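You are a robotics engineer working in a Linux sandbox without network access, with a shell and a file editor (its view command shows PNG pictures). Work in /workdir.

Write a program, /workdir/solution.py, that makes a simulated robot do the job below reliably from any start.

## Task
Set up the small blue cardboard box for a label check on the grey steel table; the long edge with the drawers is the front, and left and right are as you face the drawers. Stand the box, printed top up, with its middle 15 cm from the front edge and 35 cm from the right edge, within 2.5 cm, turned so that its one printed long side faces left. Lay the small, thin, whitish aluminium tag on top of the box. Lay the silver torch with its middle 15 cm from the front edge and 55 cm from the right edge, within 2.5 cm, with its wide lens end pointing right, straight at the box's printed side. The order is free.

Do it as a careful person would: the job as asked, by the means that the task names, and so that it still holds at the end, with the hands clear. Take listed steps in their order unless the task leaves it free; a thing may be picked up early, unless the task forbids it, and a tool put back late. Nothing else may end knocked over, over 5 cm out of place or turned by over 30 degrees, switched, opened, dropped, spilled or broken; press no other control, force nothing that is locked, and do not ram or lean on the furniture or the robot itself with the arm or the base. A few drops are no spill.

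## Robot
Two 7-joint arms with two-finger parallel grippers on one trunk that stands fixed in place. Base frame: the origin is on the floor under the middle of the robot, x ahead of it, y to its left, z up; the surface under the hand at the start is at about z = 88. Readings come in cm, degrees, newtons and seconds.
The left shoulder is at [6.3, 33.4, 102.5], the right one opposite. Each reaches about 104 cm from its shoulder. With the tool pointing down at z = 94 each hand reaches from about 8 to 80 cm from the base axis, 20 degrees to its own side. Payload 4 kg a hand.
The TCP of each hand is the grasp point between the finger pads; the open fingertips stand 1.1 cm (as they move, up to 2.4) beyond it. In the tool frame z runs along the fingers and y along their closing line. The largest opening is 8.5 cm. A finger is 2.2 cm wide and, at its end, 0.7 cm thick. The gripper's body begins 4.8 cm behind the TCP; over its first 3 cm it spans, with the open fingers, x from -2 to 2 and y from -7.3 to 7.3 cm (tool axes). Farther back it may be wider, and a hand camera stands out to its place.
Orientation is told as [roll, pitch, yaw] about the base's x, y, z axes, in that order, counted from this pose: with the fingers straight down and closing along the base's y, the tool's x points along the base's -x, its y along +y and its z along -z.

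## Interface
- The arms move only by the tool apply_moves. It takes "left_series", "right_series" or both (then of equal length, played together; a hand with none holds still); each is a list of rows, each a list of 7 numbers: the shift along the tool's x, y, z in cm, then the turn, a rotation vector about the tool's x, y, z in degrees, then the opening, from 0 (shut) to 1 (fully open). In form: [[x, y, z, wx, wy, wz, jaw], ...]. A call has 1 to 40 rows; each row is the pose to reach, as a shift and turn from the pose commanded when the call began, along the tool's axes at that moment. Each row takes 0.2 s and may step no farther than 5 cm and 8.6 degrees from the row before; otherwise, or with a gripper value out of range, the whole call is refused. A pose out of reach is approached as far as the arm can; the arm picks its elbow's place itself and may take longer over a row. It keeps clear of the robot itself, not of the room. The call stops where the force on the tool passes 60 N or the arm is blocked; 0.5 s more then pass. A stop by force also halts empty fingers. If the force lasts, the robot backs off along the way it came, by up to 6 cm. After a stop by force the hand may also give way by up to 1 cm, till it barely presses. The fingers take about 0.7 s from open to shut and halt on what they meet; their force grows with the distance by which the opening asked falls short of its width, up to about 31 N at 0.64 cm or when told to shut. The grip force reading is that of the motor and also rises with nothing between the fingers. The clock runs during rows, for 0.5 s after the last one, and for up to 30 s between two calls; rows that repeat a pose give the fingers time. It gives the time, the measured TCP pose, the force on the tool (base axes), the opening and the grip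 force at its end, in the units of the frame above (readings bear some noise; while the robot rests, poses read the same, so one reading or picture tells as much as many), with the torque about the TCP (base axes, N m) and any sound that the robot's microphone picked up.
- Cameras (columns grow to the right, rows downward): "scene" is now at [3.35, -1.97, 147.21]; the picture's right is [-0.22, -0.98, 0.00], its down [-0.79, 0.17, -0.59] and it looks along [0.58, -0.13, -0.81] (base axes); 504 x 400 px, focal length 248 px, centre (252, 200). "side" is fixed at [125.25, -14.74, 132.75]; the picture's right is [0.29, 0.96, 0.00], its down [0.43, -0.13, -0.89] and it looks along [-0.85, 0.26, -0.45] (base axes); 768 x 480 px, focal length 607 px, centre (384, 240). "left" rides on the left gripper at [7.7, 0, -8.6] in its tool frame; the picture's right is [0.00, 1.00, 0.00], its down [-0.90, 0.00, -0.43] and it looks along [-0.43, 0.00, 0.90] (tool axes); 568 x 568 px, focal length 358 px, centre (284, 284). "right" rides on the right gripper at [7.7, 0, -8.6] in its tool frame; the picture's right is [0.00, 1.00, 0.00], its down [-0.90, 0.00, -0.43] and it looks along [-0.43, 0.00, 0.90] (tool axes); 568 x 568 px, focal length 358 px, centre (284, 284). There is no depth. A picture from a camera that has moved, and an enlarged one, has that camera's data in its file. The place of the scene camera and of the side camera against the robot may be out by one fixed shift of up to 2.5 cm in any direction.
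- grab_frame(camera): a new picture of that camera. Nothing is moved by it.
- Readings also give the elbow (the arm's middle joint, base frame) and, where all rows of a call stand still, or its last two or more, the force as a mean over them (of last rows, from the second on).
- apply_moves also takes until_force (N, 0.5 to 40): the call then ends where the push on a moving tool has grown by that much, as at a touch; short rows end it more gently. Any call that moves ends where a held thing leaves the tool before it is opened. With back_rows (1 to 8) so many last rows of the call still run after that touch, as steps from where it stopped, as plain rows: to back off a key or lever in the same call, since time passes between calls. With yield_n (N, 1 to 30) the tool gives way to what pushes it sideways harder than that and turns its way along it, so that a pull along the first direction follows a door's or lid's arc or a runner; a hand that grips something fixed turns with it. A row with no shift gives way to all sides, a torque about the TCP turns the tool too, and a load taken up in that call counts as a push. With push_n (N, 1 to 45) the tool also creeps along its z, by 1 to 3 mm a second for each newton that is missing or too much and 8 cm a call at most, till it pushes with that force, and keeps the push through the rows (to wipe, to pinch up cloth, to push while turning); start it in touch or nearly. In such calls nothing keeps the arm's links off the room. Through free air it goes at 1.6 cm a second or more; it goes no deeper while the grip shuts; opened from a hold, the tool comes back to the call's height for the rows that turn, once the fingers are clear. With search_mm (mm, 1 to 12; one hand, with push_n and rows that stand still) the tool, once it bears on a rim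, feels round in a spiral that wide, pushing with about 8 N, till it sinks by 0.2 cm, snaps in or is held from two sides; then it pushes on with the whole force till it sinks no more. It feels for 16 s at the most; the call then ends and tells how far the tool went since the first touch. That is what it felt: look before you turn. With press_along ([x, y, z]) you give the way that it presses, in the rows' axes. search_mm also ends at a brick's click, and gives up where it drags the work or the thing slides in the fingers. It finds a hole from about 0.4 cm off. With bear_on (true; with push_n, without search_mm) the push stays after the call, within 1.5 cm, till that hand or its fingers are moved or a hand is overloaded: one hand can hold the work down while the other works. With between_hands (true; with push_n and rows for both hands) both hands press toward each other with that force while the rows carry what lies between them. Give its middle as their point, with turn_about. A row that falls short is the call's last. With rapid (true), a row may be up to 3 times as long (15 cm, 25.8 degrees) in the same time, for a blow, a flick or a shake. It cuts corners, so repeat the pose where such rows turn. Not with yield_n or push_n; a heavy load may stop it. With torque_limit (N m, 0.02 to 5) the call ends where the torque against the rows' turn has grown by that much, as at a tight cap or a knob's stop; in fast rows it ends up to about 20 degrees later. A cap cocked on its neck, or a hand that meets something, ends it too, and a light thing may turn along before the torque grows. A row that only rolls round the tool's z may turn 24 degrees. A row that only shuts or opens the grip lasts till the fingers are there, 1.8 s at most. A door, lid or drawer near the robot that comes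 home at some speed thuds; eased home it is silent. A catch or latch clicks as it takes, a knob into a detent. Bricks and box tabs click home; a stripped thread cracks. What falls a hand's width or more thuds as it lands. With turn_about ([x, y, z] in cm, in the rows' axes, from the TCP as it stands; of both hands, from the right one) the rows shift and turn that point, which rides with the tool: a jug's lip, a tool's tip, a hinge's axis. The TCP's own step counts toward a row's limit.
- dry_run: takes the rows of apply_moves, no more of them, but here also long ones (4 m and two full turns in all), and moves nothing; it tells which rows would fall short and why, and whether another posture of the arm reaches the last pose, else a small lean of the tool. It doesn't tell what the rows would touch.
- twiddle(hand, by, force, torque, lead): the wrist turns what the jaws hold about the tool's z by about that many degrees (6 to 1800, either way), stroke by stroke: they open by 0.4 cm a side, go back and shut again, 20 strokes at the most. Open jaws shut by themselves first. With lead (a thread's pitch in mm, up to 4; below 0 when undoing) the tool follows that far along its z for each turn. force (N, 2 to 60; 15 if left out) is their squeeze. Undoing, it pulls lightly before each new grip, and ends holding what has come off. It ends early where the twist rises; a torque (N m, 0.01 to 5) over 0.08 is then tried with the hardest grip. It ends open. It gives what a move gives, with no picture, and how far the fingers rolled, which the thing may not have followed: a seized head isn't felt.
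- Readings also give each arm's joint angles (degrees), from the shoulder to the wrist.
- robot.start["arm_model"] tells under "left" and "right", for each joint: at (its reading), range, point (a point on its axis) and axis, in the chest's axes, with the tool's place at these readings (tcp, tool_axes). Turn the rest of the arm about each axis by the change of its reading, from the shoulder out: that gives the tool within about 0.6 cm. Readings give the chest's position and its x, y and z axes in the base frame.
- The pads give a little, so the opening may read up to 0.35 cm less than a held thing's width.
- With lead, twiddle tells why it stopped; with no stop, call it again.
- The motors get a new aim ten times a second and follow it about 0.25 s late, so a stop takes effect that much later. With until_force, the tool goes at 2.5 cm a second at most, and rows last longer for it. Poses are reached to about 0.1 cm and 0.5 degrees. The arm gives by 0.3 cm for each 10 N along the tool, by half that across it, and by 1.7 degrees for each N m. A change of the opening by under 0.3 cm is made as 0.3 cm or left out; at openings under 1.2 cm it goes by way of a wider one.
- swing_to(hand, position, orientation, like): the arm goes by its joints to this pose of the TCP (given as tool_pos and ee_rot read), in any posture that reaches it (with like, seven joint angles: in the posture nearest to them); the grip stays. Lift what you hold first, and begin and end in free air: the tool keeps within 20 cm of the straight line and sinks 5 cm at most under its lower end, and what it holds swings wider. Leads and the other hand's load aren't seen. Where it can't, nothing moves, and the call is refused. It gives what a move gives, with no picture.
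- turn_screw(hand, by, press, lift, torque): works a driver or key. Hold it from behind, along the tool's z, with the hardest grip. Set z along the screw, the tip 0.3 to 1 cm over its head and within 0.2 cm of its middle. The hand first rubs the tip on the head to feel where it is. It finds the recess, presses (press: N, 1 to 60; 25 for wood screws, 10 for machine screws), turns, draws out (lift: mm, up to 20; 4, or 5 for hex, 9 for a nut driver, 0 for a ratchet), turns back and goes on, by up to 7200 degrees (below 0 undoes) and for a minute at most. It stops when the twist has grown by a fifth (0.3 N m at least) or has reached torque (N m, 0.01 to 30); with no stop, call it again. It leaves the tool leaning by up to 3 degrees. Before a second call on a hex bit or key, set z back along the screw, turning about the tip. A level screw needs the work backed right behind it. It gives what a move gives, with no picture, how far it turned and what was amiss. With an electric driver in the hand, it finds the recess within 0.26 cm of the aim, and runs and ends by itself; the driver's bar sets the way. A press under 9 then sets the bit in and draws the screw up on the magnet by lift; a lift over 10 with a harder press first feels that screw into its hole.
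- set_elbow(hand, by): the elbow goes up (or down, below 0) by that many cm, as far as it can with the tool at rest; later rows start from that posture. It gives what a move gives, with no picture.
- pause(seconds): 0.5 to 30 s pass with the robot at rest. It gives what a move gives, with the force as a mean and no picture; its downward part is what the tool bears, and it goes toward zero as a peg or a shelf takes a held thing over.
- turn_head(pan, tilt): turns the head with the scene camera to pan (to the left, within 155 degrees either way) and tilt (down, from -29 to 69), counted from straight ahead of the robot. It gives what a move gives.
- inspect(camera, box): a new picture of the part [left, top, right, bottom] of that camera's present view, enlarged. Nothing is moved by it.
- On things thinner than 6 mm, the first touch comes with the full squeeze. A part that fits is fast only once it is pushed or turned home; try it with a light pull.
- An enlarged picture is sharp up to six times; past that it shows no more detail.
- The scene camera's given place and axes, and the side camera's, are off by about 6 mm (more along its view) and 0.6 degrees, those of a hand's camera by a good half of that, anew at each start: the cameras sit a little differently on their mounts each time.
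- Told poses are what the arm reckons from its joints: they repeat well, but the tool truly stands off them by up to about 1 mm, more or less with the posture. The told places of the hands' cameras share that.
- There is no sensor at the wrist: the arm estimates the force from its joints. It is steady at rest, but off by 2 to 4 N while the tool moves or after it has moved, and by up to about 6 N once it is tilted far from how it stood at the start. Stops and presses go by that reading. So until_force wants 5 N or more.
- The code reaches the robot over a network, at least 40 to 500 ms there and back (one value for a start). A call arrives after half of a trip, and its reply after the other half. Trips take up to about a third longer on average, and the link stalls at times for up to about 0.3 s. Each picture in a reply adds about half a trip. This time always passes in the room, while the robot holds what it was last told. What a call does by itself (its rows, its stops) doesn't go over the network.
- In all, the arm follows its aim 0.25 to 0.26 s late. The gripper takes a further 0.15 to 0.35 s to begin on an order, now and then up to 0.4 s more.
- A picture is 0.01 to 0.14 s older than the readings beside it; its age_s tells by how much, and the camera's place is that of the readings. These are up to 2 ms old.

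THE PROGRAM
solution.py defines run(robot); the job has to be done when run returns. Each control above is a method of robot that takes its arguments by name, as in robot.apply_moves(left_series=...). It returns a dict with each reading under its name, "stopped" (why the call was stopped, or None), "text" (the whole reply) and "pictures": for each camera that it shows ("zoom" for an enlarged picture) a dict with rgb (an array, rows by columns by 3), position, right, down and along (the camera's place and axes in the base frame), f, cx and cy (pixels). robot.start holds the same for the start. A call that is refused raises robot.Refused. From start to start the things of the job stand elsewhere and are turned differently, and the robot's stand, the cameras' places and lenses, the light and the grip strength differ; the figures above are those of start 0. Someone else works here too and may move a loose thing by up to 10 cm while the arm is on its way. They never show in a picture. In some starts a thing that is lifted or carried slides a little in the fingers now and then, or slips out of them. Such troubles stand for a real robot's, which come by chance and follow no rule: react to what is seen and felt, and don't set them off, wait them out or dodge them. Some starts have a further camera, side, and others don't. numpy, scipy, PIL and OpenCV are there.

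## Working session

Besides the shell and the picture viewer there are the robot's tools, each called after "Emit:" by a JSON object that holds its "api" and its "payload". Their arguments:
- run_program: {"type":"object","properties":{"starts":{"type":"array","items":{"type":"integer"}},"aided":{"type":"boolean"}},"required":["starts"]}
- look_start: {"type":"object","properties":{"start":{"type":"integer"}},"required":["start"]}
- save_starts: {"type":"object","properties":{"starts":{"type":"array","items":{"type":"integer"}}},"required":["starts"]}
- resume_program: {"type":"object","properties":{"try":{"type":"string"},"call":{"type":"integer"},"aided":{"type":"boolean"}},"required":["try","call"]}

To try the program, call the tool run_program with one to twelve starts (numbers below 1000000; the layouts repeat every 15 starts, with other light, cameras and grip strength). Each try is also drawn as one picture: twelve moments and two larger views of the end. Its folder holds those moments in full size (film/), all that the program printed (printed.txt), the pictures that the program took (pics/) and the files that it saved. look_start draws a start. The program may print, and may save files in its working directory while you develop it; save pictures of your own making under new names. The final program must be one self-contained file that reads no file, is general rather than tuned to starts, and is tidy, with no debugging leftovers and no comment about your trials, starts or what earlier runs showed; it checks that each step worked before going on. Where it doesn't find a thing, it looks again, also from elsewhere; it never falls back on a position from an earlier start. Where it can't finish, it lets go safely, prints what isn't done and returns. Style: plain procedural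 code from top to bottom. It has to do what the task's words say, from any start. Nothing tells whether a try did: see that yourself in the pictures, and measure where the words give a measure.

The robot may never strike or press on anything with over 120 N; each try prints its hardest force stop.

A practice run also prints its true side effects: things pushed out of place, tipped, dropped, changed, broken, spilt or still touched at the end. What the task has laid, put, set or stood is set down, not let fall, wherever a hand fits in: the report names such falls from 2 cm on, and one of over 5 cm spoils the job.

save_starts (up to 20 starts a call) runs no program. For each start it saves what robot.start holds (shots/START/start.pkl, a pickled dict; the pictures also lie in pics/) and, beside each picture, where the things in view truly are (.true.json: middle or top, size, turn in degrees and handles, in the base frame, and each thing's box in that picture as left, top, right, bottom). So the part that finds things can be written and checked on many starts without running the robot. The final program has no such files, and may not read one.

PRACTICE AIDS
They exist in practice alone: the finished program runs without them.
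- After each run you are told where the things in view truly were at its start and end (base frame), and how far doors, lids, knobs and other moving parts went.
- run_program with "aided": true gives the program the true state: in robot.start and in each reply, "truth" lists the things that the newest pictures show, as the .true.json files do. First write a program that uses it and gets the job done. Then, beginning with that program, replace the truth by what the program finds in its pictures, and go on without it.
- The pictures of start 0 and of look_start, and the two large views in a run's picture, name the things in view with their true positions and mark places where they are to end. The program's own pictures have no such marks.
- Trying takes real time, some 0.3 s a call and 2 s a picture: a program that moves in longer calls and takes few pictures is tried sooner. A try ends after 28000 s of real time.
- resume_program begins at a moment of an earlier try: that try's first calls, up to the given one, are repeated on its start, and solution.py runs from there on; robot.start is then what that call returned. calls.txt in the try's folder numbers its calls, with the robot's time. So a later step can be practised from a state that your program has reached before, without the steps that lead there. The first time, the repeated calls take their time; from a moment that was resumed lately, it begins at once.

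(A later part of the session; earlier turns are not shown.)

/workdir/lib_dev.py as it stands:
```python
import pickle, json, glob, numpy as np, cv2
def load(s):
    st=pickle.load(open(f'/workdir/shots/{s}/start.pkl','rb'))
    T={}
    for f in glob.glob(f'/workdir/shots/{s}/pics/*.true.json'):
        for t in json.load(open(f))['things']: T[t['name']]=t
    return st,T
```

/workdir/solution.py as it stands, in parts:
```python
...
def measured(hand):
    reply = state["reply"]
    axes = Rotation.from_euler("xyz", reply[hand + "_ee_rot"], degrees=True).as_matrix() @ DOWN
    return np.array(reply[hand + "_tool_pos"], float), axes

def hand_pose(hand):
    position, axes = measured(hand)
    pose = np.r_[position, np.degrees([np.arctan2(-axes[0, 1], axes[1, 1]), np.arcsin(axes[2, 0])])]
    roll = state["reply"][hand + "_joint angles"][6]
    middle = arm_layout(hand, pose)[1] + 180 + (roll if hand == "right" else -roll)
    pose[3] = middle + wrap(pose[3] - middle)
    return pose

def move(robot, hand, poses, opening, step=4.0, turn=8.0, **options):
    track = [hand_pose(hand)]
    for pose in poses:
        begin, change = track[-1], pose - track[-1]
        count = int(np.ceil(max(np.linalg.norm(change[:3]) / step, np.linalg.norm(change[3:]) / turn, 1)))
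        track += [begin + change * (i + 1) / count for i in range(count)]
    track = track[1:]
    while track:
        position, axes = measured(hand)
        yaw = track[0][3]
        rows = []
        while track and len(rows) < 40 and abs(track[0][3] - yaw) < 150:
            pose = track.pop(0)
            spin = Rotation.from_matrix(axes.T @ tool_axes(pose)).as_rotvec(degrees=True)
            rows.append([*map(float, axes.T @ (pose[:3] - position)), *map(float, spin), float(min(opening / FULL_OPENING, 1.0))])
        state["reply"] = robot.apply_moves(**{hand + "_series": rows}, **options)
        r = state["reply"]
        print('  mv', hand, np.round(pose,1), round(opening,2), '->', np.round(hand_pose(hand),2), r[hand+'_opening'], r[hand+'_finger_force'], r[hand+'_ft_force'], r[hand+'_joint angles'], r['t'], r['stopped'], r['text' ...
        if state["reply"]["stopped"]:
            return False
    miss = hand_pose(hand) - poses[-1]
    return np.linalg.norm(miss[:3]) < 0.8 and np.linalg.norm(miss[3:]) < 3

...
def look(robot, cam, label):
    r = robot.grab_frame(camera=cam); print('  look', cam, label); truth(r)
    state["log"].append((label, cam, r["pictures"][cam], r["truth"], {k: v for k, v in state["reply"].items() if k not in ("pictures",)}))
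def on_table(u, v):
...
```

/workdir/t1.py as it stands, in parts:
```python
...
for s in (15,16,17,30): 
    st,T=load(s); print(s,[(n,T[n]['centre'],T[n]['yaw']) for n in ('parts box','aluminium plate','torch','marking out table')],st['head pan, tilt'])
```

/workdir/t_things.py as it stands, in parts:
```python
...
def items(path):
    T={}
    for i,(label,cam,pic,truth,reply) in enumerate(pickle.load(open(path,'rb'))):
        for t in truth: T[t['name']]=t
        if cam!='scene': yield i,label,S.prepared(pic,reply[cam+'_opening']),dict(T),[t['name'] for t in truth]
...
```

```bash
cd /workdir; mkdir -p old; mv parts/* old/; cat > main.py <<'E'
"""Set up the blue box, the aluminium tag and the torch for a label check.

Lengths are in cm and angles in degrees, in the base frame.
  table  [x, y, heading]        front right corner; heading runs left along the front edge.
                                (u, v) are the distances from the right and the front edge.
  thing  [x, y, z, heading]     middle of its underside; heading runs along its length. The
                                torch's points to the lens; the box's printed side faces
                                heading - 90.
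  pose   [x, y, z, yaw, pitch]  of a hand; a positive pitch leans the fingers toward its camera.
"""
import cv2
import numpy as np
from scipy.spatial import cKDTree
from scipy.spatial.transform import Rotation

# The job
TABLE_Z = 88.0
TABLE_SIZE = (110.0, 60.0)
SIZE = {"box": (9.0, 6.0, 5.0), "tag": (7.0, 4.0, 0.3), "torch": (16.7, 4.4, 4.4)}
TORCH_PROFILE = [(-8.3, 1.3), (-7.9, 1.5), (2.5, 1.5), (4.7, 2.17), (8.3, 2.2)]
GOAL = {"box": (35.0, 15.0, 90.0), "torch": (55.0, 15.0, 180.0)}
GOAL_DISTANCE, GOAL_ANGLE = 1.2, 5.0
MOST_STEPS = 24

# The robot
HANDS = ("left", "right")
SHOULDER = {"left": np.array([6.0, 33.0, 102.5]), "right": np.array([6.0, -33.0, 102.5])}
PARKED = {"left": np.array([38.0, 45.0, 120.0, 135.0, 0.0]), "right": np.array([38.0, -45.0, 120.0, 225.0, 0.0])}
WRIST_TO_TCP = 31.0
REACH = 72.3
WIDE_OPEN = 8.5
CAMERA_AT = np.array([7.7, 0.0, -8.6])
CAMERA_AXES = np.array([[0.0, 1.0, 0.0], [-0.903, 0.0, -0.43], [-0.43, 0.0, 0.903]])
TRAVEL_Z = TABLE_Z + 12.0

# Seeing
MID_HEIGHT = {"box": 2.5, "tag": 0.3, "torch": 1.9}
LEAST_SCORE = {"box": 0.5, "tag": 0.5, "torch": 0.55}
CLUTTER_HEIGHT = 3.5

# Gripping. Ways to take each thing: (turn of the jaws, width, shift along it, opening before, cost)
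GRIPS = {"box": [(0, 6.0, 0.0, 8.5, 0), (0, 6.0, 0.0, 7.3, 12), (0, 6.0, 2.8, 7.5, 25), (0, 6.0, -2.8, 7.5, 25)],
         "tag": [(0, 4.0, 0.0, 5.8, 0), (0, 4.0, 0.0, 5.1, 15), (90, 7.0, 0.0, 8.5, 30),
                 (0, 4.0, 2.0, 5.4, 40), (0, 4.0, -2.0, 5.4, 40)],
         "torch": [(0, 3.0, -2.5, 5.8, 0), (0, 3.0, -2.5, 4.4, 15), (0, 3.0, -5.2, 5.2, 30)]}
GRIP_HEIGHT = {"box": 2.8, "tag": 0.1, "torch": 1.8}
TIP_HEIGHT = {"box": 1.2, "tag": 0.0, "torch": 0.3}
SQUEEZE = {"box": 0.35, "tag": 1.0, "torch": 1.0}
PITCHES = range(0, 56, 5)
LIFTS = (2.0, 3.5, 5.0, 6.6)

state = {}


# ---------------------------------------------------------------- geometry

def wrap(angle, period=360.0):
    return (angle + period / 2) % period - period / 2


def unit(angle):
    return np.stack([np.cos(np.radians(angle)), np.sin(np.radians(angle))], -1)


def length(vectors):
    return np.linalg.norm(vectors, axis=-1)


def joined(vectors, *values):
    """Append further coordinates to each vector."""
    return np.concatenate([vectors] + [np.broadcast_to(value, vectors.shape[:-1])[..., None] for value in values], -1)


def grid(*axes):
    return np.stack(np.meshgrid(*axes), -1).reshape(-1, len(axes)).astype(float)


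def on_table(table, u, v):
    return table[:2] + np.multiply.outer(u, unit(table[2])) + np.multiply.outer(v, unit(table[2] - 90))


def from_edges(table, xy):
    return (xy - table[:2]) @ unit(table[2]), (xy - table[:2]) @ unit(table[2] - 90)


def inside_table(xy, margin=0.0):
    u, v = from_edges(state["table"], xy)
    return (np.minimum(u, v) > margin) & (u < TABLE_SIZE[0] - margin) & (v < TABLE_SIZE[1] - margin)


def thing_axes(thing):
    return np.array([[*unit(thing[3]), 0], [*unit(thing[3] + 90), 0], [0, 0, 1]])


def placed(points, thing):
    return points @ thing_axes(thing) + thing[:3]


def tool_axes(pose):
    """Rows are the tool's x, y and z."""
    cos, sin = unit(pose[4])
    ahead = unit(pose[3])
    return np.array([[*(-cos * ahead), sin], [-ahead[1], ahead[0], 0.0], [*(-sin * ahead), -cos]])


def backed(pose, by):
    """The pose drawn back along the fingers."""
    lean = unit(pose[..., 4])
    back = joined(lean[..., 1:] * unit(pose[..., 3]), lean[..., 0], 0.0, 0.0)
    return pose + np.asarray(by)[..., None] * back


def raised(pose, by):
    return pose + np.array([0, 0, by, 0, 0])


def drawn_clear(pose, least=9.0):
    """The pose drawn back till the hand can travel freely."""
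    return backed(pose, np.maximum(least, (TRAVEL_Z - pose[..., 2]) / unit(pose[..., 4])[..., 0]))


def tip_length(opening):
    """How far the fingertips stand beyond the TCP; they swing on an arc."""
    return np.sqrt(5.7 ** 2 - (opening / 2 - 0.6) ** 2) - 3.27


def arm_layout(hand, pose):
    """Distance and bearing of the wrist from the shoulder."""
    wrist = backed(pose, WRIST_TO_TCP)[..., :3] - SHOULDER[hand]
    return length(wrist), np.degrees(np.arctan2(wrist[..., 1], wrist[..., 0]))


def unwound(hand, pose):
    """The same pose with the yaw counted within the one turn that the wrist allows."""
    bearing = arm_layout(hand, pose)[1]
    return joined(pose[..., :3], bearing + (pose[..., 3] - bearing) % 360, pose[..., 4])


def strain(hand, pose):
    """A cost that grows toward the arm's limits, and is infinite past them."""
    stretch, bearing = arm_layout(hand, pose)
    twist = abs(pose[..., 3] - bearing - 180)
    ahead = backed(pose, WRIST_TO_TCP)[..., 0] - SHOULDER[hand][0]
    within = (stretch > 32) & (stretch < REACH) & (twist < 145) & (ahead > 15)
    return np.where(within, 2.5 * np.maximum(stretch - 67, 0) + 0.2 * np.maximum(twist - 110, 0), np.inf)


# ---------------------------------------------------------------- moving

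def measured(hand):
    turn = Rotation.from_euler("xyz", state["reply"][hand + "_ee_rot"], degrees=True)
    return np.array(state["reply"][hand + "_tool_pos"], float), turn.apply(np.diag([-1.0, 1.0, -1.0]))


def hand_pose(hand):
    position, axes = measured(hand)
    pose = np.r_[position, np.degrees([np.arctan2(-axes[1, 0], axes[1, 1]), np.arcsin(axes[0, 2])])]
    roll = state["reply"][hand + "_joint angles"][6]
    expected = arm_layout(hand, pose)[1] + 180 + (roll if hand == "right" else -roll)
    pose[3] = expected + wrap(pose[3] - expected)
    return pose


def opening_of(hand):
    return state["reply"][hand + "_opening"]


def play(robot, hand, rows, opening, **options):
    jaw = min(opening / WIDE_OPEN, 1.0)
    series = [[float(value) for value in (*row, jaw)] for row in rows]
    state["reply"] = robot.apply_moves(**{hand + "_series": series}, **options)
    return not state["reply"]["stopped"]


def move(robot, hand, poses, opening, step=4.0, turn=7.5, **options):
    """Go through the poses in straight lines. True if the hand got to the last one."""
    track = [hand_pose(hand)]
    for pose in poses:
        begin, change = track[-1], pose - track[-1]
        count = int(np.ceil(max(length(change[:3]) / step, length(change[3:]) / turn, 1)))
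        track += [begin + change * (index + 1) / count for index in range(count)]
    del track[0]
    while track:
        position, axes = measured(hand)
        first_yaw, rows = track[0][3], []
        while track and len(rows) < 40 and abs(track[0][3] - first_yaw) < 150:
            pose = track.pop(0)
            spin = Rotation.from_matrix(axes @ tool_axes(pose).T).as_rotvec(degrees=True)
            rows.append([*(axes @ (pose[:3] - position)), *spin])
        if not play(robot, hand, rows, opening, **options):
            return False
    miss = hand_pose(hand) - poses[-1]
    return length(miss[:3]) < 0.8 and length(miss[3:]) < 3


def set_jaws(robot, hand, opening, rise=0.0):
    play(robot, hand, [[*(measured(hand)[1] @ [0, 0, rise]), 0, 0, 0]] * 3, opening)


def unfold(robot, hand):
    """Park an arm by its joints, with the elbow up."""
    pose = PARKED[hand]
    bearing = arm_layout(hand, pose)[1]
    side = 1 if hand == "right" else -1
    posture = [side * bearing, 5, 0, 75, 0, 100, side * (pose[3] - bearing - 180)]
    try:
        state["reply"] = robot.swing_to(hand=hand, position=pose[:3].tolist(), like=[float(q) for q in posture],
                                        orientation=[0.0, 0.0, float(wrap(pose[3]))])
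    except robot.Refused:
        move(robot, hand, [pose], WIDE_OPEN)


def withdraw(robot, hand):
    """Draw an empty hand back out of the things' height."""
    pose = hand_pose(hand)
    if pose[2] < TRAVEL_Z - 0.5:
        move(robot, hand, [drawn_clear(pose, 0.0)], opening_of(hand), step=2.0)


def travel(robot, hand, pose):
    """Bring an empty hand to a pose above the things, with the other one parked."""
    other = state["working"]
    if other not in (None, hand):
        withdraw(robot, other)
        move(robot, other, [np.r_[PARKED[other][:3], np.clip(hand_pose(other)[3], 90, 270), 0]], WIDE_OPEN)
    state["working"] = hand
    withdraw(robot, hand)
    if move(robot, hand, [pose], WIDE_OPEN):
        return True
    if not state["reply"]["stopped"] and hand_pose(hand)[2] > TRAVEL_Z - 1:
        move(robot, hand, [drawn_clear(hand_pose(hand))], WIDE_OPEN)
        unfold(robot, hand)
        return move(robot, hand, [pose], WIDE_OPEN)
    return False


def lower(robot, hand, pose, opening, beyond):
    """Go down to the pose by feel, and up to `beyond` cm farther. Gives the height left over."""
    for force in (6, 9):
        if hand_pose(hand)[2] > pose[2] + 0.7:
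            move(robot, hand, [backed(pose, 0.5 if beyond else 0.0)], opening, step=0.4, until_force=force)
    if beyond and hand_pose(hand)[2] < pose[2] + 0.7:
        for force in (5, 7):
            if hand_pose(hand)[2] > pose[2] + 0.15:
                move(robot, hand, [raised(pose, -beyond)], opening, step=0.1, until_force=force)
    return hand_pose(hand)[2] - pose[2]


# ---------------------------------------------------------------- pictures

def take_picture(robot, camera):
    picture = dict(robot.grab_frame(camera=camera)["pictures"][camera])
    picture["rgb"] = np.asarray(picture["rgb"], np.float32)
    if camera in HANDS:
        picture["opening"] = opening_of(camera)
    return picture


def project(picture, points):
    offset = points - picture["position"]
    scale = picture["f"] / np.maximum(offset @ picture["along"], 0.1)
    return np.stack([picture["cx"] - 0.5 + scale * (offset @ picture["right"]),
                     picture["cy"] - 0.5 + scale * (offset @ picture["down"])], -1).astype(np.float32)


def visible(picture, points, margin=0.0):
    """Which points lie in the picture and are not behind the gripper."""
    column, row = np.moveaxis(project(picture, points), -1, 0)
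    height, width = picture["rgb"].shape[:2]
    seen = (np.minimum(column, row) > margin) & (column < width - 1 - margin) & (row < height - 1 - margin)
    if "opening" in picture:
        tips = np.array([[x, picture["opening"] / 2, tip_length(picture["opening"])] for x in (1.1, -1.1)])
        tips = (tips - CAMERA_AT) @ CAMERA_AXES.T
        tips = picture["f"] * tips[:, :2] / tips[:, 2:]
        below, aside = row - picture["cy"] + margin, abs(column - picture["cx"]) + margin
        seen &= (below < 0.58 * picture["f"]) & ((below < tips[0, 1] - 14) | (aside < tips[1, 0] - 10))
    return seen


def view_of(picture, points, blur):
    """Brightness, blueness and redness at a 2-D array of points, and where these are visible."""
    depth = (points[len(points) // 2, points.shape[1] // 2] - picture["position"]) @ picture["along"]
    pixels = max(blur * picture["f"] / max(depth, 10.0), 0.6)
    red, green, blue = cv2.split(cv2.GaussianBlur(picture["rgb"], (0, 0), pixels) + 10)
    image = cv2.merge([np.log(red + green + blue), (blue - red) / (blue + red), (red - green) / (red + green)])
    view = cv2.remap(image, project(picture, points), None, cv2.INTER_LINEAR, borderMode=cv2.BORDER_REPLICATE)
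    return *cv2.split(view), visible(picture, points, 1 + 1.5 * pixels).astype(np.float32)


def slopes(image):
    return cv2.Sobel(image, cv2.CV_32F, 1, 0, scale=0.125), cv2.Sobel(image, cv2.CV_32F, 0, 1, scale=0.125)


def edges(image, floor):
    """The gradient, scaled so that every clear edge counts about 1."""
    across, down = slopes(image)
    norm = np.sqrt(across ** 2 + down ** 2 + floor ** 2)
    return across / norm, down / norm


def unsigned(across, down):
    """Edge directions with the angle doubled, so that dark to light equals light to dark."""
    norm = np.hypot(across, down) + 1e-6
    return (across ** 2 - down ** 2) / norm, 2 * across * down / norm


def colourfulness(blueness, redness):
    return np.clip(10 * np.hypot(blueness + 0.03, 1.5 * redness) - 0.9, 0, 1)


# ---------------------------------------------------------------- finding the table

def table_from_afar(picture):
    """Fit the table's rectangle. The front is the long edge that shows the dark drawers to the robot."""
    cell = 0.7
    u, v = np.meshgrid(np.arange(-130, 130, cell), np.arange(-10, 130, cell))
    long, short = (int(size / cell / 2) for size in TABLE_SIZE)
    best = (0.0, None)
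    for heading in range(181):
        points = joined(on_table(np.array([0.0, 0.0, heading]), u, v), TABLE_Z)
        light, _, redness, seen = view_of(picture, points, 0.0)
        light_u, light_v = edges(light, 0.04)
        red_u, red_v = edges(redness, 0.006)
        front = cv2.blur(seen * (light_v - abs(light_u)), (2 * long, 1))
        right = cv2.blur(seen * np.maximum(light_u - abs(light_v), abs(red_u) - abs(red_v)), (1, 2 * short))
        back = cv2.blur(seen * np.maximum(abs(light_v) - abs(light_u), abs(red_v) - abs(red_u)), (2 * long, 1))
        busy = cv2.blur(seen * (light_u ** 2 + light_v ** 2) + 0.3 * (1 - seen), (2 * long - 16, 2 * short - 16))
        score = (1.5 * np.roll(front, short, 0) + np.roll(right, long, 1) - busy
                 + 0.5 * np.roll(cv2.dilate(back, np.ones((9, 1))), -short, 0))[short:-short, long:-long]
        at = np.unravel_index(score.argmax(), score.shape)
        if score[at] > best[0]:
            best = (score[at], np.r_[points[at][:2], heading])
    return best


def edge_stretch(picture, table, front):
    """Points on the visible part of the front or the right edge; none if it doesn't show clearly."""
    along, inward = np.meshgrid(np.arange(3, TABLE_SIZE[0 if front else 1] - 8, 0.25), np.arange(-8, 8, 0.08))
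    best = (0.55, np.zeros((0, 2)))
    for turn in np.arange(-4, 4.1, 0.2):
        xy = on_table(table + [0, 0, turn], *((along, inward) if front else (inward, along)))
        light, _, _, seen = view_of(picture, joined(xy, TABLE_Z), 0.08)
        step = (edges(light, 0.03)[1] * seen).sum(1) / np.maximum(seen.sum(1), 80)
        score = np.array([step[row] - abs(step[row + 6:row + 40]).max(initial=0) / 2 for row in range(len(step))])
        row = score.argmax()
        if score[row] > best[0]:
            best = (score[row], xy[row][seen[row] > 0])
    return best[1]


def table_from_above(pictures, table):
    front, right = (np.vstack([edge_stretch(picture, table, side) for picture in pictures]) for side in (True, False))
    if len(front) < 160 or len(right) < 60:
        return None
    table = table - [0, 0, np.degrees(np.arctan(np.polyfit(*from_edges(table, front), 1)[0]))]
    return np.r_[on_table(table, from_edges(table, right)[0].mean(), from_edges(table, front)[1].mean()), table[2]]


def find_table(robot):
    pan, tilt = state["reply"]["head pan, tilt"]
    for turn in (0, 25, -25, 50, -50):
        if turn:
            state["reply"] = robot.turn_head(pan=pan + turn, tilt=tilt)
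        score, rough = table_from_afar(take_picture(robot, "scene"))
        if score < 0.9:
            continue
        pictures = [look_over(robot, rough, (-5, 26), (-5, 28)), look_over(robot, rough, (20, 76), (-3, 30))]
        pictures = [picture for picture in pictures if picture]
        state["table"] = table_from_above(pictures, rough) if pictures else None
        if state["table"] is not None:
            return pictures
    return []


# ---------------------------------------------------------------- finding the things

def convex_pieces(name):
    if name == "torch":
        ring = unit(np.arange(0, 360, 15))
        rings = [np.c_[np.full(len(ring), s), r * ring + [0, 1.87 + 0.042 * s]] for s, r in TORCH_PROFILE]
        return [np.vstack(pair) for pair in zip(rings, rings[1:])]
    long, wide, high = SIZE[name]
    return [grid([-long / 2, long / 2], [-wide / 2, wide / 2], [0.0, high] if name == "box" else [high])]


def silhouette(name, thing, eye, half, cell):
    """The thing as seen from the eye, drawn on a level square of cells through its middle."""
    mask = np.zeros((4 * half + 2, 4 * half + 2), np.float32)
    for piece in convex_pieces(name):
        rays = placed(piece, thing) - eye
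        outline = eye[:2] + rays[:, :2] * (thing[2] + MID_HEIGHT[name] - eye[2]) / rays[:, 2:]
        corners = 2 * ((outline - thing[:2]) / cell + half + 0.25)
        cv2.fillConvexPoly(mask, cv2.convexHull(np.round(16 * corners).astype(np.int32)), 1.0, shift=4)
    return cv2.resize(mask, None, fx=0.5, fy=0.5, interpolation=cv2.INTER_AREA)


def match_shape(picture, name, near, reach, headings, cell):
    """Slide the thing's outline over the picture. Gives (score, weakest side, visible share, thing), best first."""
    half = int((np.hypot(*SIZE[name][:2]) / 2 + min(SIZE[name][2], 3) + 0.7) / cell)
    steps = np.arange(-int(reach / cell) - half, int(reach / cell) + half + 1) * cell
    xy = near[:2] + np.stack(np.meshgrid(steps, steps), -1)
    light, blueness, redness, seen = view_of(picture, joined(xy, near[2] + MID_HEIGHT[name]), cell)
    if name == "box":
        edge = edges(np.clip(blueness, 0.03, 0.25), 0.015)
        filling = 0.3 * np.clip(5 * blueness, 0, 1) - 0.2
    else:
        edge = edges(light, 0.025)
        busy = edge[0] ** 2 + edge[1] ** 2
        filling = (0.4 * busy - 0.25 if name == "torch" else -0.4 * busy) - colourfulness(blueness, redness)
    field = cv2.merge([*(unsigned(*edge) if name == "torch" else edge), filling]) * seen[..., None]
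    centres = xy[half:-half, half:-half]
    off_table = 9.0 * ~inside_table(centres, -1.0)
    found = []
    for heading in headings:
        mask = silhouette(name, np.r_[near[:3], heading], picture["position"], half, cell)
        normal = np.dstack(slopes(mask))
        rim = length(normal)
        core = cv2.erode(mask, np.ones((5, 5)))
        outline = np.dstack(unsigned(*cv2.split(normal))) if name == "torch" else normal
        score = cv2.matchTemplate(field, np.dstack([outline / rim.sum(), core / core.sum()]), cv2.TM_CCORR) - off_table
        row, column = np.unravel_index(score.argmax(), score.shape)
        window = np.s_[row:row + len(mask), column:column + len(mask)]
        agreement, shown = (field[window][..., :2] * outline).sum(-1), seen[window] * rim
        sides = [normal @ unit(heading + turn) > 0.7 * rim for turn in (0, 90, 180, 270)]
        weakest = min([agreement[side].sum() / shown[side].sum() for side in sides
                       if shown[side].sum() > 0.4 * rim[side].sum()], default=0.0)
        found.append((score[row, column], weakest, shown.sum() / rim.sum(), np.r_[centres[row, column], near[2], heading]))
    return sorted(found, key=lambda entry: -entry[0])


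def find_shape(picture, name, near, reach):
    """The best fit within reach of a place, coarse to fine. Gives (score, visible share, thing)."""
    period = 360 if name == "torch" else 180
    guesses = []
    for score, _, _, thing in match_shape(picture, name, near, reach, range(0, period, 6), 0.25):
        if score > 0.15 and all(length(thing[:2] - other[:2]) > 3 or abs(wrap(thing[3] - other[3], period)) > 25
                                for other in guesses):
            guesses.append(thing)
    best = (0.0, 0.0, None)
    for thing in guesses[:3]:
        fine = np.clip(length(picture["position"] - thing[:3]) / 280, 0.1, 0.18)
        thing = match_shape(picture, name, thing, 2.0, thing[3] + np.arange(-9, 10, 3), 0.2)[0][3]
        score, weakest, share, thing = match_shape(picture, name, thing, 0.7, thing[3] + np.linspace(-3, 3, 9), fine)[0]
        score = min(score / max(share, 0.7), weakest + (0.3 if name == "tag" else 0.6))
        if score > best[0]:
            best = (score, share, thing)
    return best


def locate(picture, name, around, reach):
    """Look for a thing on the table, and for the tag on the box too. Notes it and gives True if it shows."""
    things = state["things"]
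    fits = [find_shape(picture, name, np.r_[around, TABLE_Z], reach)]
    if name == "tag" and "box" in things:
        fits.append(find_shape(picture, name, things["box"][:3] + [0, 0, SIZE["box"][2]], 4.5))
    score, share, thing = max(fits, key=lambda fit: fit[0])
    if score < LEAST_SCORE[name] or share < 0.6:
        return False
    if name != "torch" and name in things:
        thing[3] = things[name][3] + wrap(thing[3] - things[name][3], 180)
    if name == "box" and (name not in things or abs(thing[3] - things[name][3]) > 45):
        state["print"] = "unknown"
    things[name] = thing
    return True


def relocate(picture, name):
    """Find a thing again near where it was, or forget its place."""
    found = locate(picture, name, state["things"][name][:2], 13.0)
    if not found:
        del state["things"][name]
    return found


def note_clutter(pictures):
    """Note where coloured or black things that are not part of the job lie on the table."""
    u, v = np.meshgrid(np.arange(1.5, TABLE_SIZE[0] - 1.5, 0.4), np.arange(1.5, TABLE_SIZE[1] - 1.5, 0.4))
    points = joined(on_table(state["table"], u, v), TABLE_Z)
    taken, empty = np.zeros(u.shape, bool), np.zeros(u.shape, bool)
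    for picture in pictures:
        light, blueness, redness, seen = view_of(picture, points, 0.2)
        seen = seen > 0
        if not seen.any():
            continue
        plain = [np.median(channel[seen]) for channel in (light, blueness, redness)]
        odd = (np.hypot(blueness - plain[1], 1.5 * (redness - plain[2])) > 0.1) | (light < plain[0] - 1.2)
        for name, thing in state["things"].items():
            for height in np.linspace(0, SIZE[name][2], 4):
                on_ray = points + (picture["position"] - points) * height / (picture["position"][2] - TABLE_Z)
                seen &= gaps_to(on_ray, name, thing) > 1.2
        taken |= odd & seen
        empty |= ~odd & seen
    taken = cv2.morphologyEx(np.uint8(taken & ~empty), cv2.MORPH_OPEN, np.ones((3, 3))) > 0
    state["clutter"] = cKDTree(points[taken][:, :2]) if taken.any() else None


# ---------------------------------------------------------------- choosing views

def look_from(robot, eyes, points):
    """Take a picture that shows the points from one of the eyes, by the handiest hand pose."""
    options = []
    for yaw, pitch in grid(range(0, 360, 15), (0, 12, 25, 38)):
        axes = tool_axes([0, 0, 0, yaw, pitch])
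        lens = dict(state["lens"], **dict(zip(("right", "down", "along"), CAMERA_AXES @ axes)))
        shown = visible(lens, points - eyes[:, None], 12).mean(1)
        for hand in HANDS:
            poses = unwound(hand, joined(eyes - CAMERA_AT @ axes, yaw, pitch))
            way = poses - hand_pose(hand)
            costs = (400 * (1 - shown) + strain(hand, poses) + length(way[:, :3]) / 4 + length(way[:, 3:]) / 8
                     + np.arange(len(eyes)) / 2 + (0 if state["working"] in (None, hand) else 15))
            costs[poses[:, 2] < TRAVEL_Z] = np.inf
            options.append((costs.min(), hand, poses[costs.argmin()]))
    for cost, hand, pose in sorted(options, key=lambda option: option[0])[:3]:
        if np.isfinite(cost) and travel(robot, hand, pose):
            return take_picture(robot, hand)
    return None


def look_over(robot, table, across, deep):
    """A picture from above of the part of the table between the given u and v."""
    patch = grid(np.linspace(*across, 5), np.linspace(*deep, 4))
    height = max(0.8 * (across[1] - across[0]), 1.15 * (deep[1] - deep[0]), 24.0)
    shifts = grid((0, -6, 6, -14), (-6, 0, -12, -18), (0, 4))
    shifts = shifts[np.argsort(length(shifts - [0, -6, 0]))]
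    eyes = joined(on_table(table, *(patch.mean(0) + shifts[:, :2]).T), TABLE_Z + height + shifts[:, 2])
    return look_from(robot, eyes, joined(on_table(table, *patch.T), TABLE_Z))


def search(robot):
    """Look over the table from several places for the things whose place isn't known."""
    for across, deep in (((22, 72), (0, 30)), ((2, 36), (2, 28)), ((28, 54), (2, 24)), ((46, 76), (2, 26)),
                         ((40, 84), (12, 42)), ((4, 46), (12, 42))):
        missing = [name for name in SIZE if name not in state["things"]]
        picture = missing and look_over(robot, state["table"], across, deep)
        for name in missing if picture else ():
            locate(picture, name, on_table(state["table"], np.mean(across), np.mean(deep)), 32.0)


def side_points(box, side):
    """Points on the box's long side that is believed to be printed (side 1) or plain (side -1)."""
    along, up = np.meshgrid(np.arange(-3.3, 3.3, 0.06), np.arange(1.0, 4.1, 0.06))
    return placed(np.dstack([along, np.full(along.shape, -side * SIZE["box"][1] / 2), up]), box)


def print_contrast(picture, box, side):
    """How strongly light strokes stand out on a long side of the box; None if it doesn't show."""
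    light, blueness, _, seen = view_of(picture, side_points(box, side), 0.06)
    if seen.mean() < 0.7 or np.median(blueness) < 0.08:
        return None
    return float((light - cv2.GaussianBlur(light, (0, 0), 6))[seen > 0].std())


def check_print(robot):
    """Look at the box's long sides to learn which one is printed."""
    for side in (1, -1):
        box = state["things"]["box"]
        turns, slants = grid((0, 20, -20, 40, -40), (42, 35)).T
        away = joined(np.sin(np.radians(slants))[:, None] * unit(box[3] - 90 * side + turns), np.cos(np.radians(slants)))
        eyes = box[:3] + [0, 0, 2.5] + 28 * away
        picture = look_from(robot, eyes, placed(1.2 * convex_pieces("box")[0], box))
        if not picture:
            continue
        if not relocate(picture, "box"):
            return
        box = state["things"]["box"]
        facing = unit(box[3] - 90 * side) @ (picture["position"][:2] - box[:2])
        contrast = print_contrast(picture, box, side) if facing > 10 else None
        if contrast is None:
            continue
        printed = contrast > 0.05
        if printed != (side == 1):
            box[3] += 180
        state["print"] = "seen" if printed else "inferred"
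        if printed:
            return


# ---------------------------------------------------------------- planning

def gaps_to(points, name, thing):
    size = np.array(SIZE[name])
    local = (points - thing[:3]) @ thing_axes(thing).T - [0, 0, size[2] / 2]
    return (abs(local) - size / 2).max(-1)


def gap_to_things(points, things):
    return min([gaps_to(points, name, thing).min() for name, thing in things.items()], default=9.0)


def gap_to_clutter(points):
    low = points[points[:, 2] < TABLE_Z + CLUTTER_HEIGHT + 0.5]
    return state["clutter"].query(low[:, :2])[0].min() if state["clutter"] and len(low) else 9.0


def body_points(name, thing):
    long, wide, _ = SIZE[name]
    return placed(grid(np.linspace(-long / 2, long / 2, 13), np.linspace(-wide / 2, wide / 2, 7), [0.1]), thing)


def gripper_points(pose, opening):
    finger = [(0.0, 0.0), (0.7, 0.0), (0.85, 1.0), (1.0, 2.0), (1.2, 3.0), (1.4, 3.75), (2.0, 4.4), (2.6, 5.0), (3.1, 6.0)]
    points = [[x, side * (opening / 2 + out), tip_length(opening) - back]
              for out, back in finger for side in (-1, 1) for x in np.linspace(-1.1, 1.1, 4) * (1.6 if back > 4 else 1)]
    palm = grid((-2, 0, 2), np.linspace(-4, 4, 5), [-4.8])
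    camera = grid((5.5, 7.5, 9.5), (-2, 0, 2), [-7.0])
    wrist = [joined(4.5 * unit(np.arange(0, 360, 30)), z) for z in range(-9, -32, -3)]
    return np.vstack([points, palm, camera, *wrist]) @ tool_axes(pose) + pose[:3]


def grasps_for(name):
    """Every way to hold the thing, each with the tool's pose in the thing's own frame."""
    grasps = []
    for turn, width, shift, opening, cost in GRIPS[name]:
        for yaw, pitch in grid((turn, turn + 180), PITCHES):
            cos, sin = unit(pitch)
            toward_corner = 1.1 * min(pitch / 15, 0.8) if name == "tag" else 0.0
            depth = (GRIP_HEIGHT[name] - TIP_HEIGHT[name] - (1.1 - toward_corner) * sin) / cos
            contact = np.array([-toward_corner, 0, tip_length(width) - depth])
            offset = [shift, 0, GRIP_HEIGHT[name]] - contact @ tool_axes([0, 0, 0, yaw, pitch])
            for hand in HANDS:
                grasps.append({"hand": hand, "offset": offset, "yaw": yaw, "pitch": pitch, "width": width,
                               "opening": opening, "cost": cost + pitch, "key": (hand, turn, shift, opening, yaw)})
    return grasps


def holding(grasp, thing):
    """The hand's pose when it holds the thing by this grasp."""
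    x, y, z = grasp["offset"]
    xy = thing[..., :2] + x * unit(thing[..., 3]) + y * unit(thing[..., 3] + 90)
    return unwound(grasp["hand"], joined(xy, thing[..., 2] + z, thing[..., 3] + grasp["yaw"], grasp["pitch"]))


def effort(grasp, thing, goal):
    """The cost of taking a thing to a goal by this grasp, as far as reach and turning go."""
    pick, place = holding(grasp, thing), holding(grasp, goal)
    worst = [np.max([strain(grasp["hand"], p) for p in (pose, raised(pose, LIFTS[0]), drawn_clear(pose))], 0)
             for pose in (pick, place)]
    return grasp["cost"] + np.maximum(*worst) + abs(place[..., 3] - pick[..., 3]) / 12


def crowding(grasp, thing, others):
    """A cost for how near the open hand comes to other things; infinite where it would touch."""
    pose = holding(grasp, thing)
    points = np.vstack([gripper_points(backed(pose, by), grasp["opening"]) for by in (0, 1.5, 3, 5)])
    beside = {name: other for name, other in others.items() if other[2] + SIZE[name][2] > thing[2] + 0.1}
    gap = gap_to_things(points, beside)
    return np.inf if gap < 0.3 else 40 * max(0.9 - gap, 0) + 60 * max(1.0 - gap_to_clutter(points), 0)


def carry_path(name, grasp, thing, goal, others):
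    """Poses from above the thing to above its goal: low, and higher only over what is in the way."""
    spin = holding(grasp, goal)[3] - holding(grasp, thing)[3]
    count = int(max(length(goal[:2] - thing[:2]), abs(spin) / 8)) + 2
    stations = np.linspace(np.r_[thing[:2], TABLE_Z, thing[3]], np.r_[goal[:2], TABLE_Z, thing[3] + spin], count)
    lifts = np.full(count, LIFTS[-1])
    for index, station in enumerate(stations):
        for lift in LIFTS[:-1]:
            held = station + [0, 0, lift, 0]
            points = np.vstack([body_points(name, held), gripper_points(holding(grasp, held), grasp["width"])])
            if min(gap_to_things(points, others), gap_to_clutter(points)) > (1.2 if name == "tag" else 0.6):
                lifts[index] = lift
                break
    poses = holding(grasp, stations)
    high = np.flatnonzero(lifts > LIFTS[0])
    if len(high):
        first, last = max(high[0] - 1, 0), min(high[-1] + 1, count - 1)
        parts = [raised(poses[:first + 1], LIFTS[0])[:None if first else 0], raised(poses[first:last + 1], lifts.max()),
                 raised(poses[last:], LIFTS[0])[:None if last < count - 1 else 0]]
    else:
        parts = [raised(poses, LIFTS[0])]
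    path = np.vstack([np.vstack([part[:-1:2], part[-1:]]) for part in parts])
    smooth = abs(np.diff(path[:, 3])).max(initial=0) < 30
    return path if smooth and np.isfinite(strain(grasp["hand"], path)).all() else None


def others_than(name, **changes):
    return {other: thing for other, thing in {**state["things"], **changes}.items() if other != name}


def plan_transfer(name, thing, goal, others):
    """The best (grasp, goal) that takes a thing to its goal in one go, or None."""
    goals = [goal, goal + [0, 0, 0, 180]] if name == "tag" else [goal]
    options = [(effort(grasp, thing, end) + 40 * state["failed"].count((name, grasp["key"]))
                + (0 if state["working"] in (None, grasp["hand"]) else 4), grasp, end)
               for grasp in grasps_for(name) for end in goals]
    staying = {other: place for other, place in others.items() if name != "box" or place[2] < TABLE_Z + 1}
    best = (np.inf, None)
    for cost, grasp, end in sorted(options, key=lambda option: option[0]):
        if cost >= best[0]:
            break
        cost += crowding(grasp, thing, others) + crowding(grasp, end, staying)
        if cost < best[0] and carry_path(name, grasp, thing, end, staying) is not None:
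            best = (cost, (grasp, end))
    return best[1]


def plan_stopover(name, goal):
    """A (grasp, spot) that takes a thing to a clear spot from which its goal is in reach, or None."""
    thing, others = state["things"][name], others_than(name)
    u, v, heading = grid(range(12, 76, 4), range(8, 29, 3), range(0, 360, 15)).T
    spots = joined(on_table(state["table"], u, v), TABLE_Z, state["table"][2] + heading)
    ends = [goal, goal + [0, 0, 0, 180]] if name == "tag" else [goal]
    grasps = grasps_for(name)
    there = [effort(grasp, thing, spots) for grasp in grasps if np.isfinite(effort(grasp, thing, thing))]
    onward = [effort(grasp, spots, end) for grasp in grasps for end in ends if np.isfinite(effort(grasp, end, end))]
    if not there or not onward:
        return None
    costs = np.min(there, 0) + np.min(onward, 0) + (length(spots[:, :2] - thing[:2]) + length(spots[:, :2] - goal[:2])) / 2
    tries = 0
    for index in np.argsort(costs)[:np.isfinite(costs).sum()]:
        points = body_points(name, spots[index])
        room = min(gap_to_things(points, others), gap_to_clutter(points), gap_to_things(points, {"box": goal_of("box")}))
        if room > (4.5 if name == "torch" else 6.0) and inside_table(points[:, :2], 3.5).all():
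            plan = plan_transfer(name, thing, spots[index], others)
            tries += 1
            if plan or tries == 6:
                return plan
    return None


def goal_of(name):
    if name == "tag":
        return state["things"]["box"] + [0, 0, SIZE["box"][2], 0]
    u, v, heading = GOAL[name]
    return np.r_[on_table(state["table"], u, v), TABLE_Z, state["table"][2] + heading]


def in_place(name):
    if name not in state["things"] or (name == "tag" and "box" not in state["things"]):
        return False
    thing, goal = state["things"][name], goal_of(name)
    if name == "tag":
        return bool((abs(thing_axes(goal) @ (thing[:3] - goal[:3])) < [1.8, 1.3, 0.5]).all())
    turned_right = abs(wrap(thing[3] - goal[3])) < GOAL_ANGLE and (name != "box" or state["print"] != "unknown")
    return turned_right and length(thing[:2] - goal[:2]) < GOAL_DISTANCE


def can_be_taken(name, others):
    thing = state["things"][name]
    return any(np.isfinite(effort(grasp, thing, thing)) and np.isfinite(crowding(grasp, thing, others))
               for grasp in grasps_for(name))


def plan_step(name):
    """The next transfer (name, grasp, goal) that brings a thing nearer to its goal, or None."""
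    goal, others = goal_of(name), others_than(name)
    on_top = [other for other, place in others.items() if place[2] > TABLE_Z + 1]
    in_the_way = [other for other, place in others.items() if name != "tag" and other not in on_top
                  and (gap_to_things(body_points(name, goal), {other: place}) < 1.0
                       or not can_be_taken(other, {name: goal}))]
    wanted = in_the_way[0] if in_the_way else name
    plan = None if in_the_way else plan_transfer(name, state["things"][name], goal, others)
    plan = plan or plan_stopover(wanted, goal_of(wanted))
    if plan:
        return wanted, *plan
    place = state["things"][wanted]
    for neighbour in sorted(others_than(wanted), key=lambda other: length(state["things"][other][:2] - place[:2])):
        if gap_to_things(body_points(wanted, place), {neighbour: state["things"][neighbour]}) < 6:
            plan = plan_stopover(neighbour, goal_of(neighbour))
            if plan:
                return neighbour, *plan
    return None


# ---------------------------------------------------------------- handling

def approach(robot, name, grasp):
    """Bring the open fingers just above the thing, looking on the way. False if it has to be planned anew."""
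    hand, planned = grasp["hand"], state["things"][name].copy()
    if not travel(robot, hand, drawn_clear(holding(grasp, planned))):
        state["failed"].append((name, grasp["key"]))
        return False
    for last_look in (False, True):
        if not relocate(take_picture(robot, hand), name):
            return False
        shift = state["things"][name] - planned
        if length(shift[:3]) > 1.5 or abs(wrap(shift[3])) > 8:
            return False
        if not last_look:
            move(robot, hand, [backed(holding(grasp, state["things"][name]), 5.0)], grasp["opening"], step=2.0)
    return True


def grip(robot, name, grasp):
    """Lower the fingers round the thing and shut them. True if they hold something of its width."""
    hand, opening, width = grasp["hand"], grasp["opening"], grasp["width"]
    thing = state["things"][name]
    pose = holding(grasp, thing)
    move(robot, hand, [backed(pose, 4.5)], opening)
    if name == "tag":
        # The tips swing down as they shut: feel for the surface, then rise by that much.
        swing = (tip_length(width) - tip_length(opening)) * unit(pose[4])[0]
        left = lower(robot, hand, raised(pose, -swing), opening, 0.8 if thing[2] < TABLE_Z + 1 else 0.1)
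        set_jaws(robot, hand, opening, swing)
    else:
        left = lower(robot, hand, pose, opening, 0.0)
    if left > 0.6:
        return False
    set_jaws(robot, hand, width - SQUEEZE[name])
    return still_held(name, grasp) and opening_of(hand) < width + 0.4


def still_held(name, grasp):
    return opening_of(grasp["hand"]) > grasp["width"] - min(0.6 * SQUEEZE[name], 0.4)


def set_down(robot, name, grasp, goal):
    """Carry the held thing to the goal and lower it till it bears. False if it was lost or blocked."""
    hand, thing = grasp["hand"], state["things"][name]
    squeeze = grasp["width"] - SQUEEZE[name]
    staying = {other: place for other, place in others_than(name).items() if name != "box" or place[2] < TABLE_Z + 1}
    path = carry_path(name, grasp, thing, goal, staying)
    if path is None:
        return False
    state["held"] = (name, grasp)
    if not (move(robot, hand, path[:1], squeeze, step=1.5) and still_held(name, grasp)):
        return False
    if not (move(robot, hand, path[1:], squeeze, step=2.5) and still_held(name, grasp)):
        return False
    if lower(robot, hand, holding(grasp, goal), squeeze, 0.6) > 1.5:
        return False
    state["held"] = None
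    return True


def let_go(robot):
    """Lower whatever the working hand still holds onto what lies below, then open."""
    if state["held"]:
        name, grasp = state["held"]
        state["held"] = None
        if still_held(name, grasp):
            pose = hand_pose(grasp["hand"])
            pose[2] = TABLE_Z + grasp["offset"][2]
            lower(robot, grasp["hand"], pose, grasp["width"] - SQUEEZE[name], 0.6)
        set_jaws(robot, grasp["hand"], grasp["opening"])


def transfer(robot, name, grasp, goal):
    hand = grasp["hand"]
    if not approach(robot, name, grasp):
        return
    if not grip(robot, name, grasp):
        state["failed"].append((name, grasp["key"]))
        set_jaws(robot, hand, grasp["opening"])
    elif set_down(robot, name, grasp, goal):
        state["things"][name] = goal.copy()
        set_jaws(robot, hand, grasp["opening"])
    else:
        state["things"][name][:2] = hand_pose(hand)[:2]
        state["things"][name][3] = hand_pose(hand)[3] - grasp["yaw"]
        let_go(robot)
        set_jaws(robot, hand, grasp["opening"])
    if name == "box":
        state["print"] = "inferred"
    pose = hand_pose(hand)
    move(robot, hand, [backed(pose, 4.5)], grasp["opening"], step=1.5)
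    move(robot, hand, [drawn_clear(pose, 11.0)], WIDE_OPEN)
    picture = take_picture(robot, hand)
    if name == "tag" and visible(picture, body_points("box", state["things"]["box"])).all():
        relocate(picture, "box")
    relocate(picture, name)
    if name == "box" and state["things"].get("tag", goal)[2] > TABLE_Z + 1:
        relocate(picture, "tag")


def final_check(robot):
    """Look at the whole set-up from above, with the hands clear of it."""
    picture = look_over(robot, state["table"], (27, 68), (4, 26))
    if picture:
        for name in SIZE:
            relocate(picture, name)
    return bool(picture) and all(in_place(name) for name in SIZE)


def do_job(robot):
    for hand in HANDS:
        unfold(robot, hand)
    pictures = find_table(robot)
    if not pictures:
        return False
    for picture in reversed(pictures):
        for name in SIZE:
            if name not in state["things"]:
                locate(picture, name, picture["position"][:2], 36.0)
    search(robot)
    note_clutter(pictures)
    for _ in range(MOST_STEPS):
        search(robot)
        if len(state["things"]) < len(SIZE):
            return False
        if state["print"] == "unknown" or (state["print"] == "inferred" and in_place("box")):
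            check_print(robot)
            continue
        to_do = [name for name in SIZE if not in_place(name)]
        if not to_do:
            if final_check(robot):
                return True
            continue
        step = plan_step(to_do[0])
        if not step:
            return False
        transfer(robot, *step)
    return False


def run(robot):
    lens = dict(robot.start["pictures"]["left"], position=np.zeros(3), opening=WIDE_OPEN)
    state.update(reply=robot.start, lens=lens, table=None, things={}, clutter=None, print="unknown",
                 working=None, held=None, failed=[])
    try:
        done = do_job(robot)
    except robot.Refused as refusal:
        print("The robot refused a move:", refusal)
        done = False
    if done:
        print("Done: the box, the tag and the torch are in place.")
        return
    let_go(robot)
    if state["working"]:
        withdraw(robot, state["working"])
    print("Not done:", ", ".join(name for name in SIZE if not in_place(name)) or "the final check")
E
cat > devtail.py <<'E'


# ======== development wrapper
import pickle, time as _time
_run = run
_N = {"parts box": "box", "aluminium plate": "tag", "torch": "torch"}
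_T = {}
_log = []
np.set_printoptions(suppress=True, precision=2, linewidth=200)
def _truth(r):
    for t in r.get("truth") or []:
        _T[t["name"]] = t
    return [t["name"] for t in r.get("truth") or []]
def _tp(name):
    t = [t for n, t in _T.items() if _N.get(n) == name]
    return (np.array([*t[0]["centre"][:2], t[0]["foot_top_z"][0], t[0]["yaw"]]), t[0]["tilt"]) if t else (None, None)
class _Proxy:
    def __init__(self, robot): self.r = robot; self.start = robot.start; self.Refused = robot.Refused; _truth(robot.start)
    def __getattr__(self, n):
        def call(**k):
            r = getattr(self.r, n)(**k)
            names = _truth(r)
            if n == "grab_frame":
                c = k["camera"]
                _log.append((_label[0], c, r["pictures"][c], list(_T.values()), {a: b for a, b in state["reply"].items() if a not in ("pictures", "truth")}, names))
                print("  picture", len(_log) - 1, c, _label[0])
            elif n in ("apply_moves", "swing_to"):
                h = k.get("hand") or ("left" if "left_series" in k else "right")
                old, state["reply"] = state["reply"], r
                extra = r["text"].split("head pan")[1].split("\n")[1:]
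                print("    %5.1f" % r["t"], h[0], len(k.get(h + "_series", [])), k.get("until_force", ""), hand_pose(h), r[h + "_opening"], r[h + "_finger_force"], np.round(r[h + "_joint angles"]).astype(int), " ".join(extra)[:110])
            return r
        return call
_label = ["start"]
def _trace(fn, show):
    f = globals()[fn]
    def g(*a, **k):
        t = _time.process_time(); out = f(*a, **k)
        text = show(a, out)
        if text: print(" ", fn, text, "(%.1fs)" % (_time.process_time() - t))
        return out
    globals()[fn] = g
def _labelled(fn, text):
    f = globals()[fn]
    def g(*a, **k):
        old = _label[0]; _label[0] = text(a); print(fn.upper(), _label[0])
        try: return f(*a, **k)
        finally: _label[0] = old
    globals()[fn] = g
def _fs(a, out):
    tp, tilt = _tp(a[1])
    e = ""
    if tp is not None and out[2] is not None:
        d = out[2] - tp
        e = "ERR %s %.1f tilt %s" % (d[:3] @ thing_axes(tp).T, wrap(d[3], 360 if a[1] == "torch" else 180), tilt)
    uv = "" if out[2] is None else np.r_[from_edges(state["table"], out[2][:2]), out[2][2], wrap(out[2][3] - state["table"][2])]
    return "%s score %.2f share %.2f %s %s" % (a[1], out[0], out[1], uv, e)
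def _tab(a, out):
    t = _T.get("marking out table")
    if t is None or out is None: return str(out)
    tt = np.r_[np.array(t["centre"][:2]) + 55 * unit(t["yaw"]) - 30 * unit(t["yaw"] + 90), t["yaw"] + 180]
    return "%s ERR at goals %s %s" % (out, np.array(from_edges(tt, on_table(out, 35, 15))) - [35, 15], np.array(from_edges(tt, on_table(out, 55, 15))) - [55, 15])
_trace("find_shape", _fs)
_trace("table_from_afar", lambda a, o: str(o))
_trace("table_from_above", _tab)
_trace("print_contrast", lambda a, o: "side %d %s" % (a[2], o))
_trace("plan_step", lambda a, o: "%s -> %s" % (a[0], o and (o[0], o[1]["key"], o[1]["pitch"], np.r_[from_edges(state["table"], o[2][:2]), o[2][2], wrap(o[2][3] - state["table"][2])])))
_trace("grip", lambda a, o: "OK" if o else "FAILED")
_trace("set_down", lambda a, o: "OK" if o else "FAILED")
_trace("approach", lambda a, o: "OK" if o else "FAILED")
_labelled("transfer", lambda a: a[1]); _labelled("check_print", lambda a: "print"); _labelled("final_check", lambda a: "final")
def run(robot):
    try:
        _run(_Proxy(robot))
    finally:
        if state.get("table") is not None:
            for n, t in state["things"].items(): print("believed", n, np.r_[from_edges(state["table"], t[:2]), t[2], wrap(t[3] - state["table"][2])])
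        pickle.dump(_log, open("log.pkl", "wb"))
E
cat main.py devtail.py > solution.py
cat > t_off.py <<'E'
import main as S, numpy as np, pickle, time, sys, cv2
np.set_printoptions(suppress=True, precision=2, linewidth=200)
from lib_dev import load
def prep(pic,op):
    p=dict(pic); p['rgb']=np.asarray(p['rgb'],np.float32)
    if op is not None: p['opening']=op
    return p
def truetable(tb): return np.r_[np.array(tb['centre'][:2])+55*S.unit(tb['yaw'])-30*S.unit(tb['yaw']+90),tb['yaw']+180]
N={"parts box": "box", "aluminium plate": "tag", "torch": "torch"}
def tp(t): return np.array([*t['centre'][:2],t['foot_top_z'][0],t['yaw']],float)
if __name__=='__main__':
  for r in ('0','2'):
    L=pickle.load(open(f'runs/003_start{r}/log.pkl','rb'))
    st,T=load(int(r)); tt=truetable(T['marking out table'])
    t=time.time(); sc,rough=S.table_from_afar(prep(L[0][2],None)); print(sc,rough,tt,time.time()-t)
    pics=[prep(L[1][2],8.5),prep(L[2][2],8.5)]
    t=time.time(); tab=S.table_from_above(pics,rough); print(tab,np.array(S.from_edges(tt,S.on_table(tab,45,15))),time.time()-t)
    S.state.update(table=tab,things={},print='unknown')
    for p in pics[::-1]:
        for n in S.SIZE: print(n,S.find_shape(p,n,np.r_[p['position'][:2],88],36))
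    for n in S.SIZE: S.locate(pics[1],n,pics[1]['position'][:2],36)
    S.note_clutter(pics); c=S.state['clutter'].data; u,v=S.from_edges(tab,c); print(len(c),u.min(),u.max(),v.min(),v.max())
  for s in range(15):
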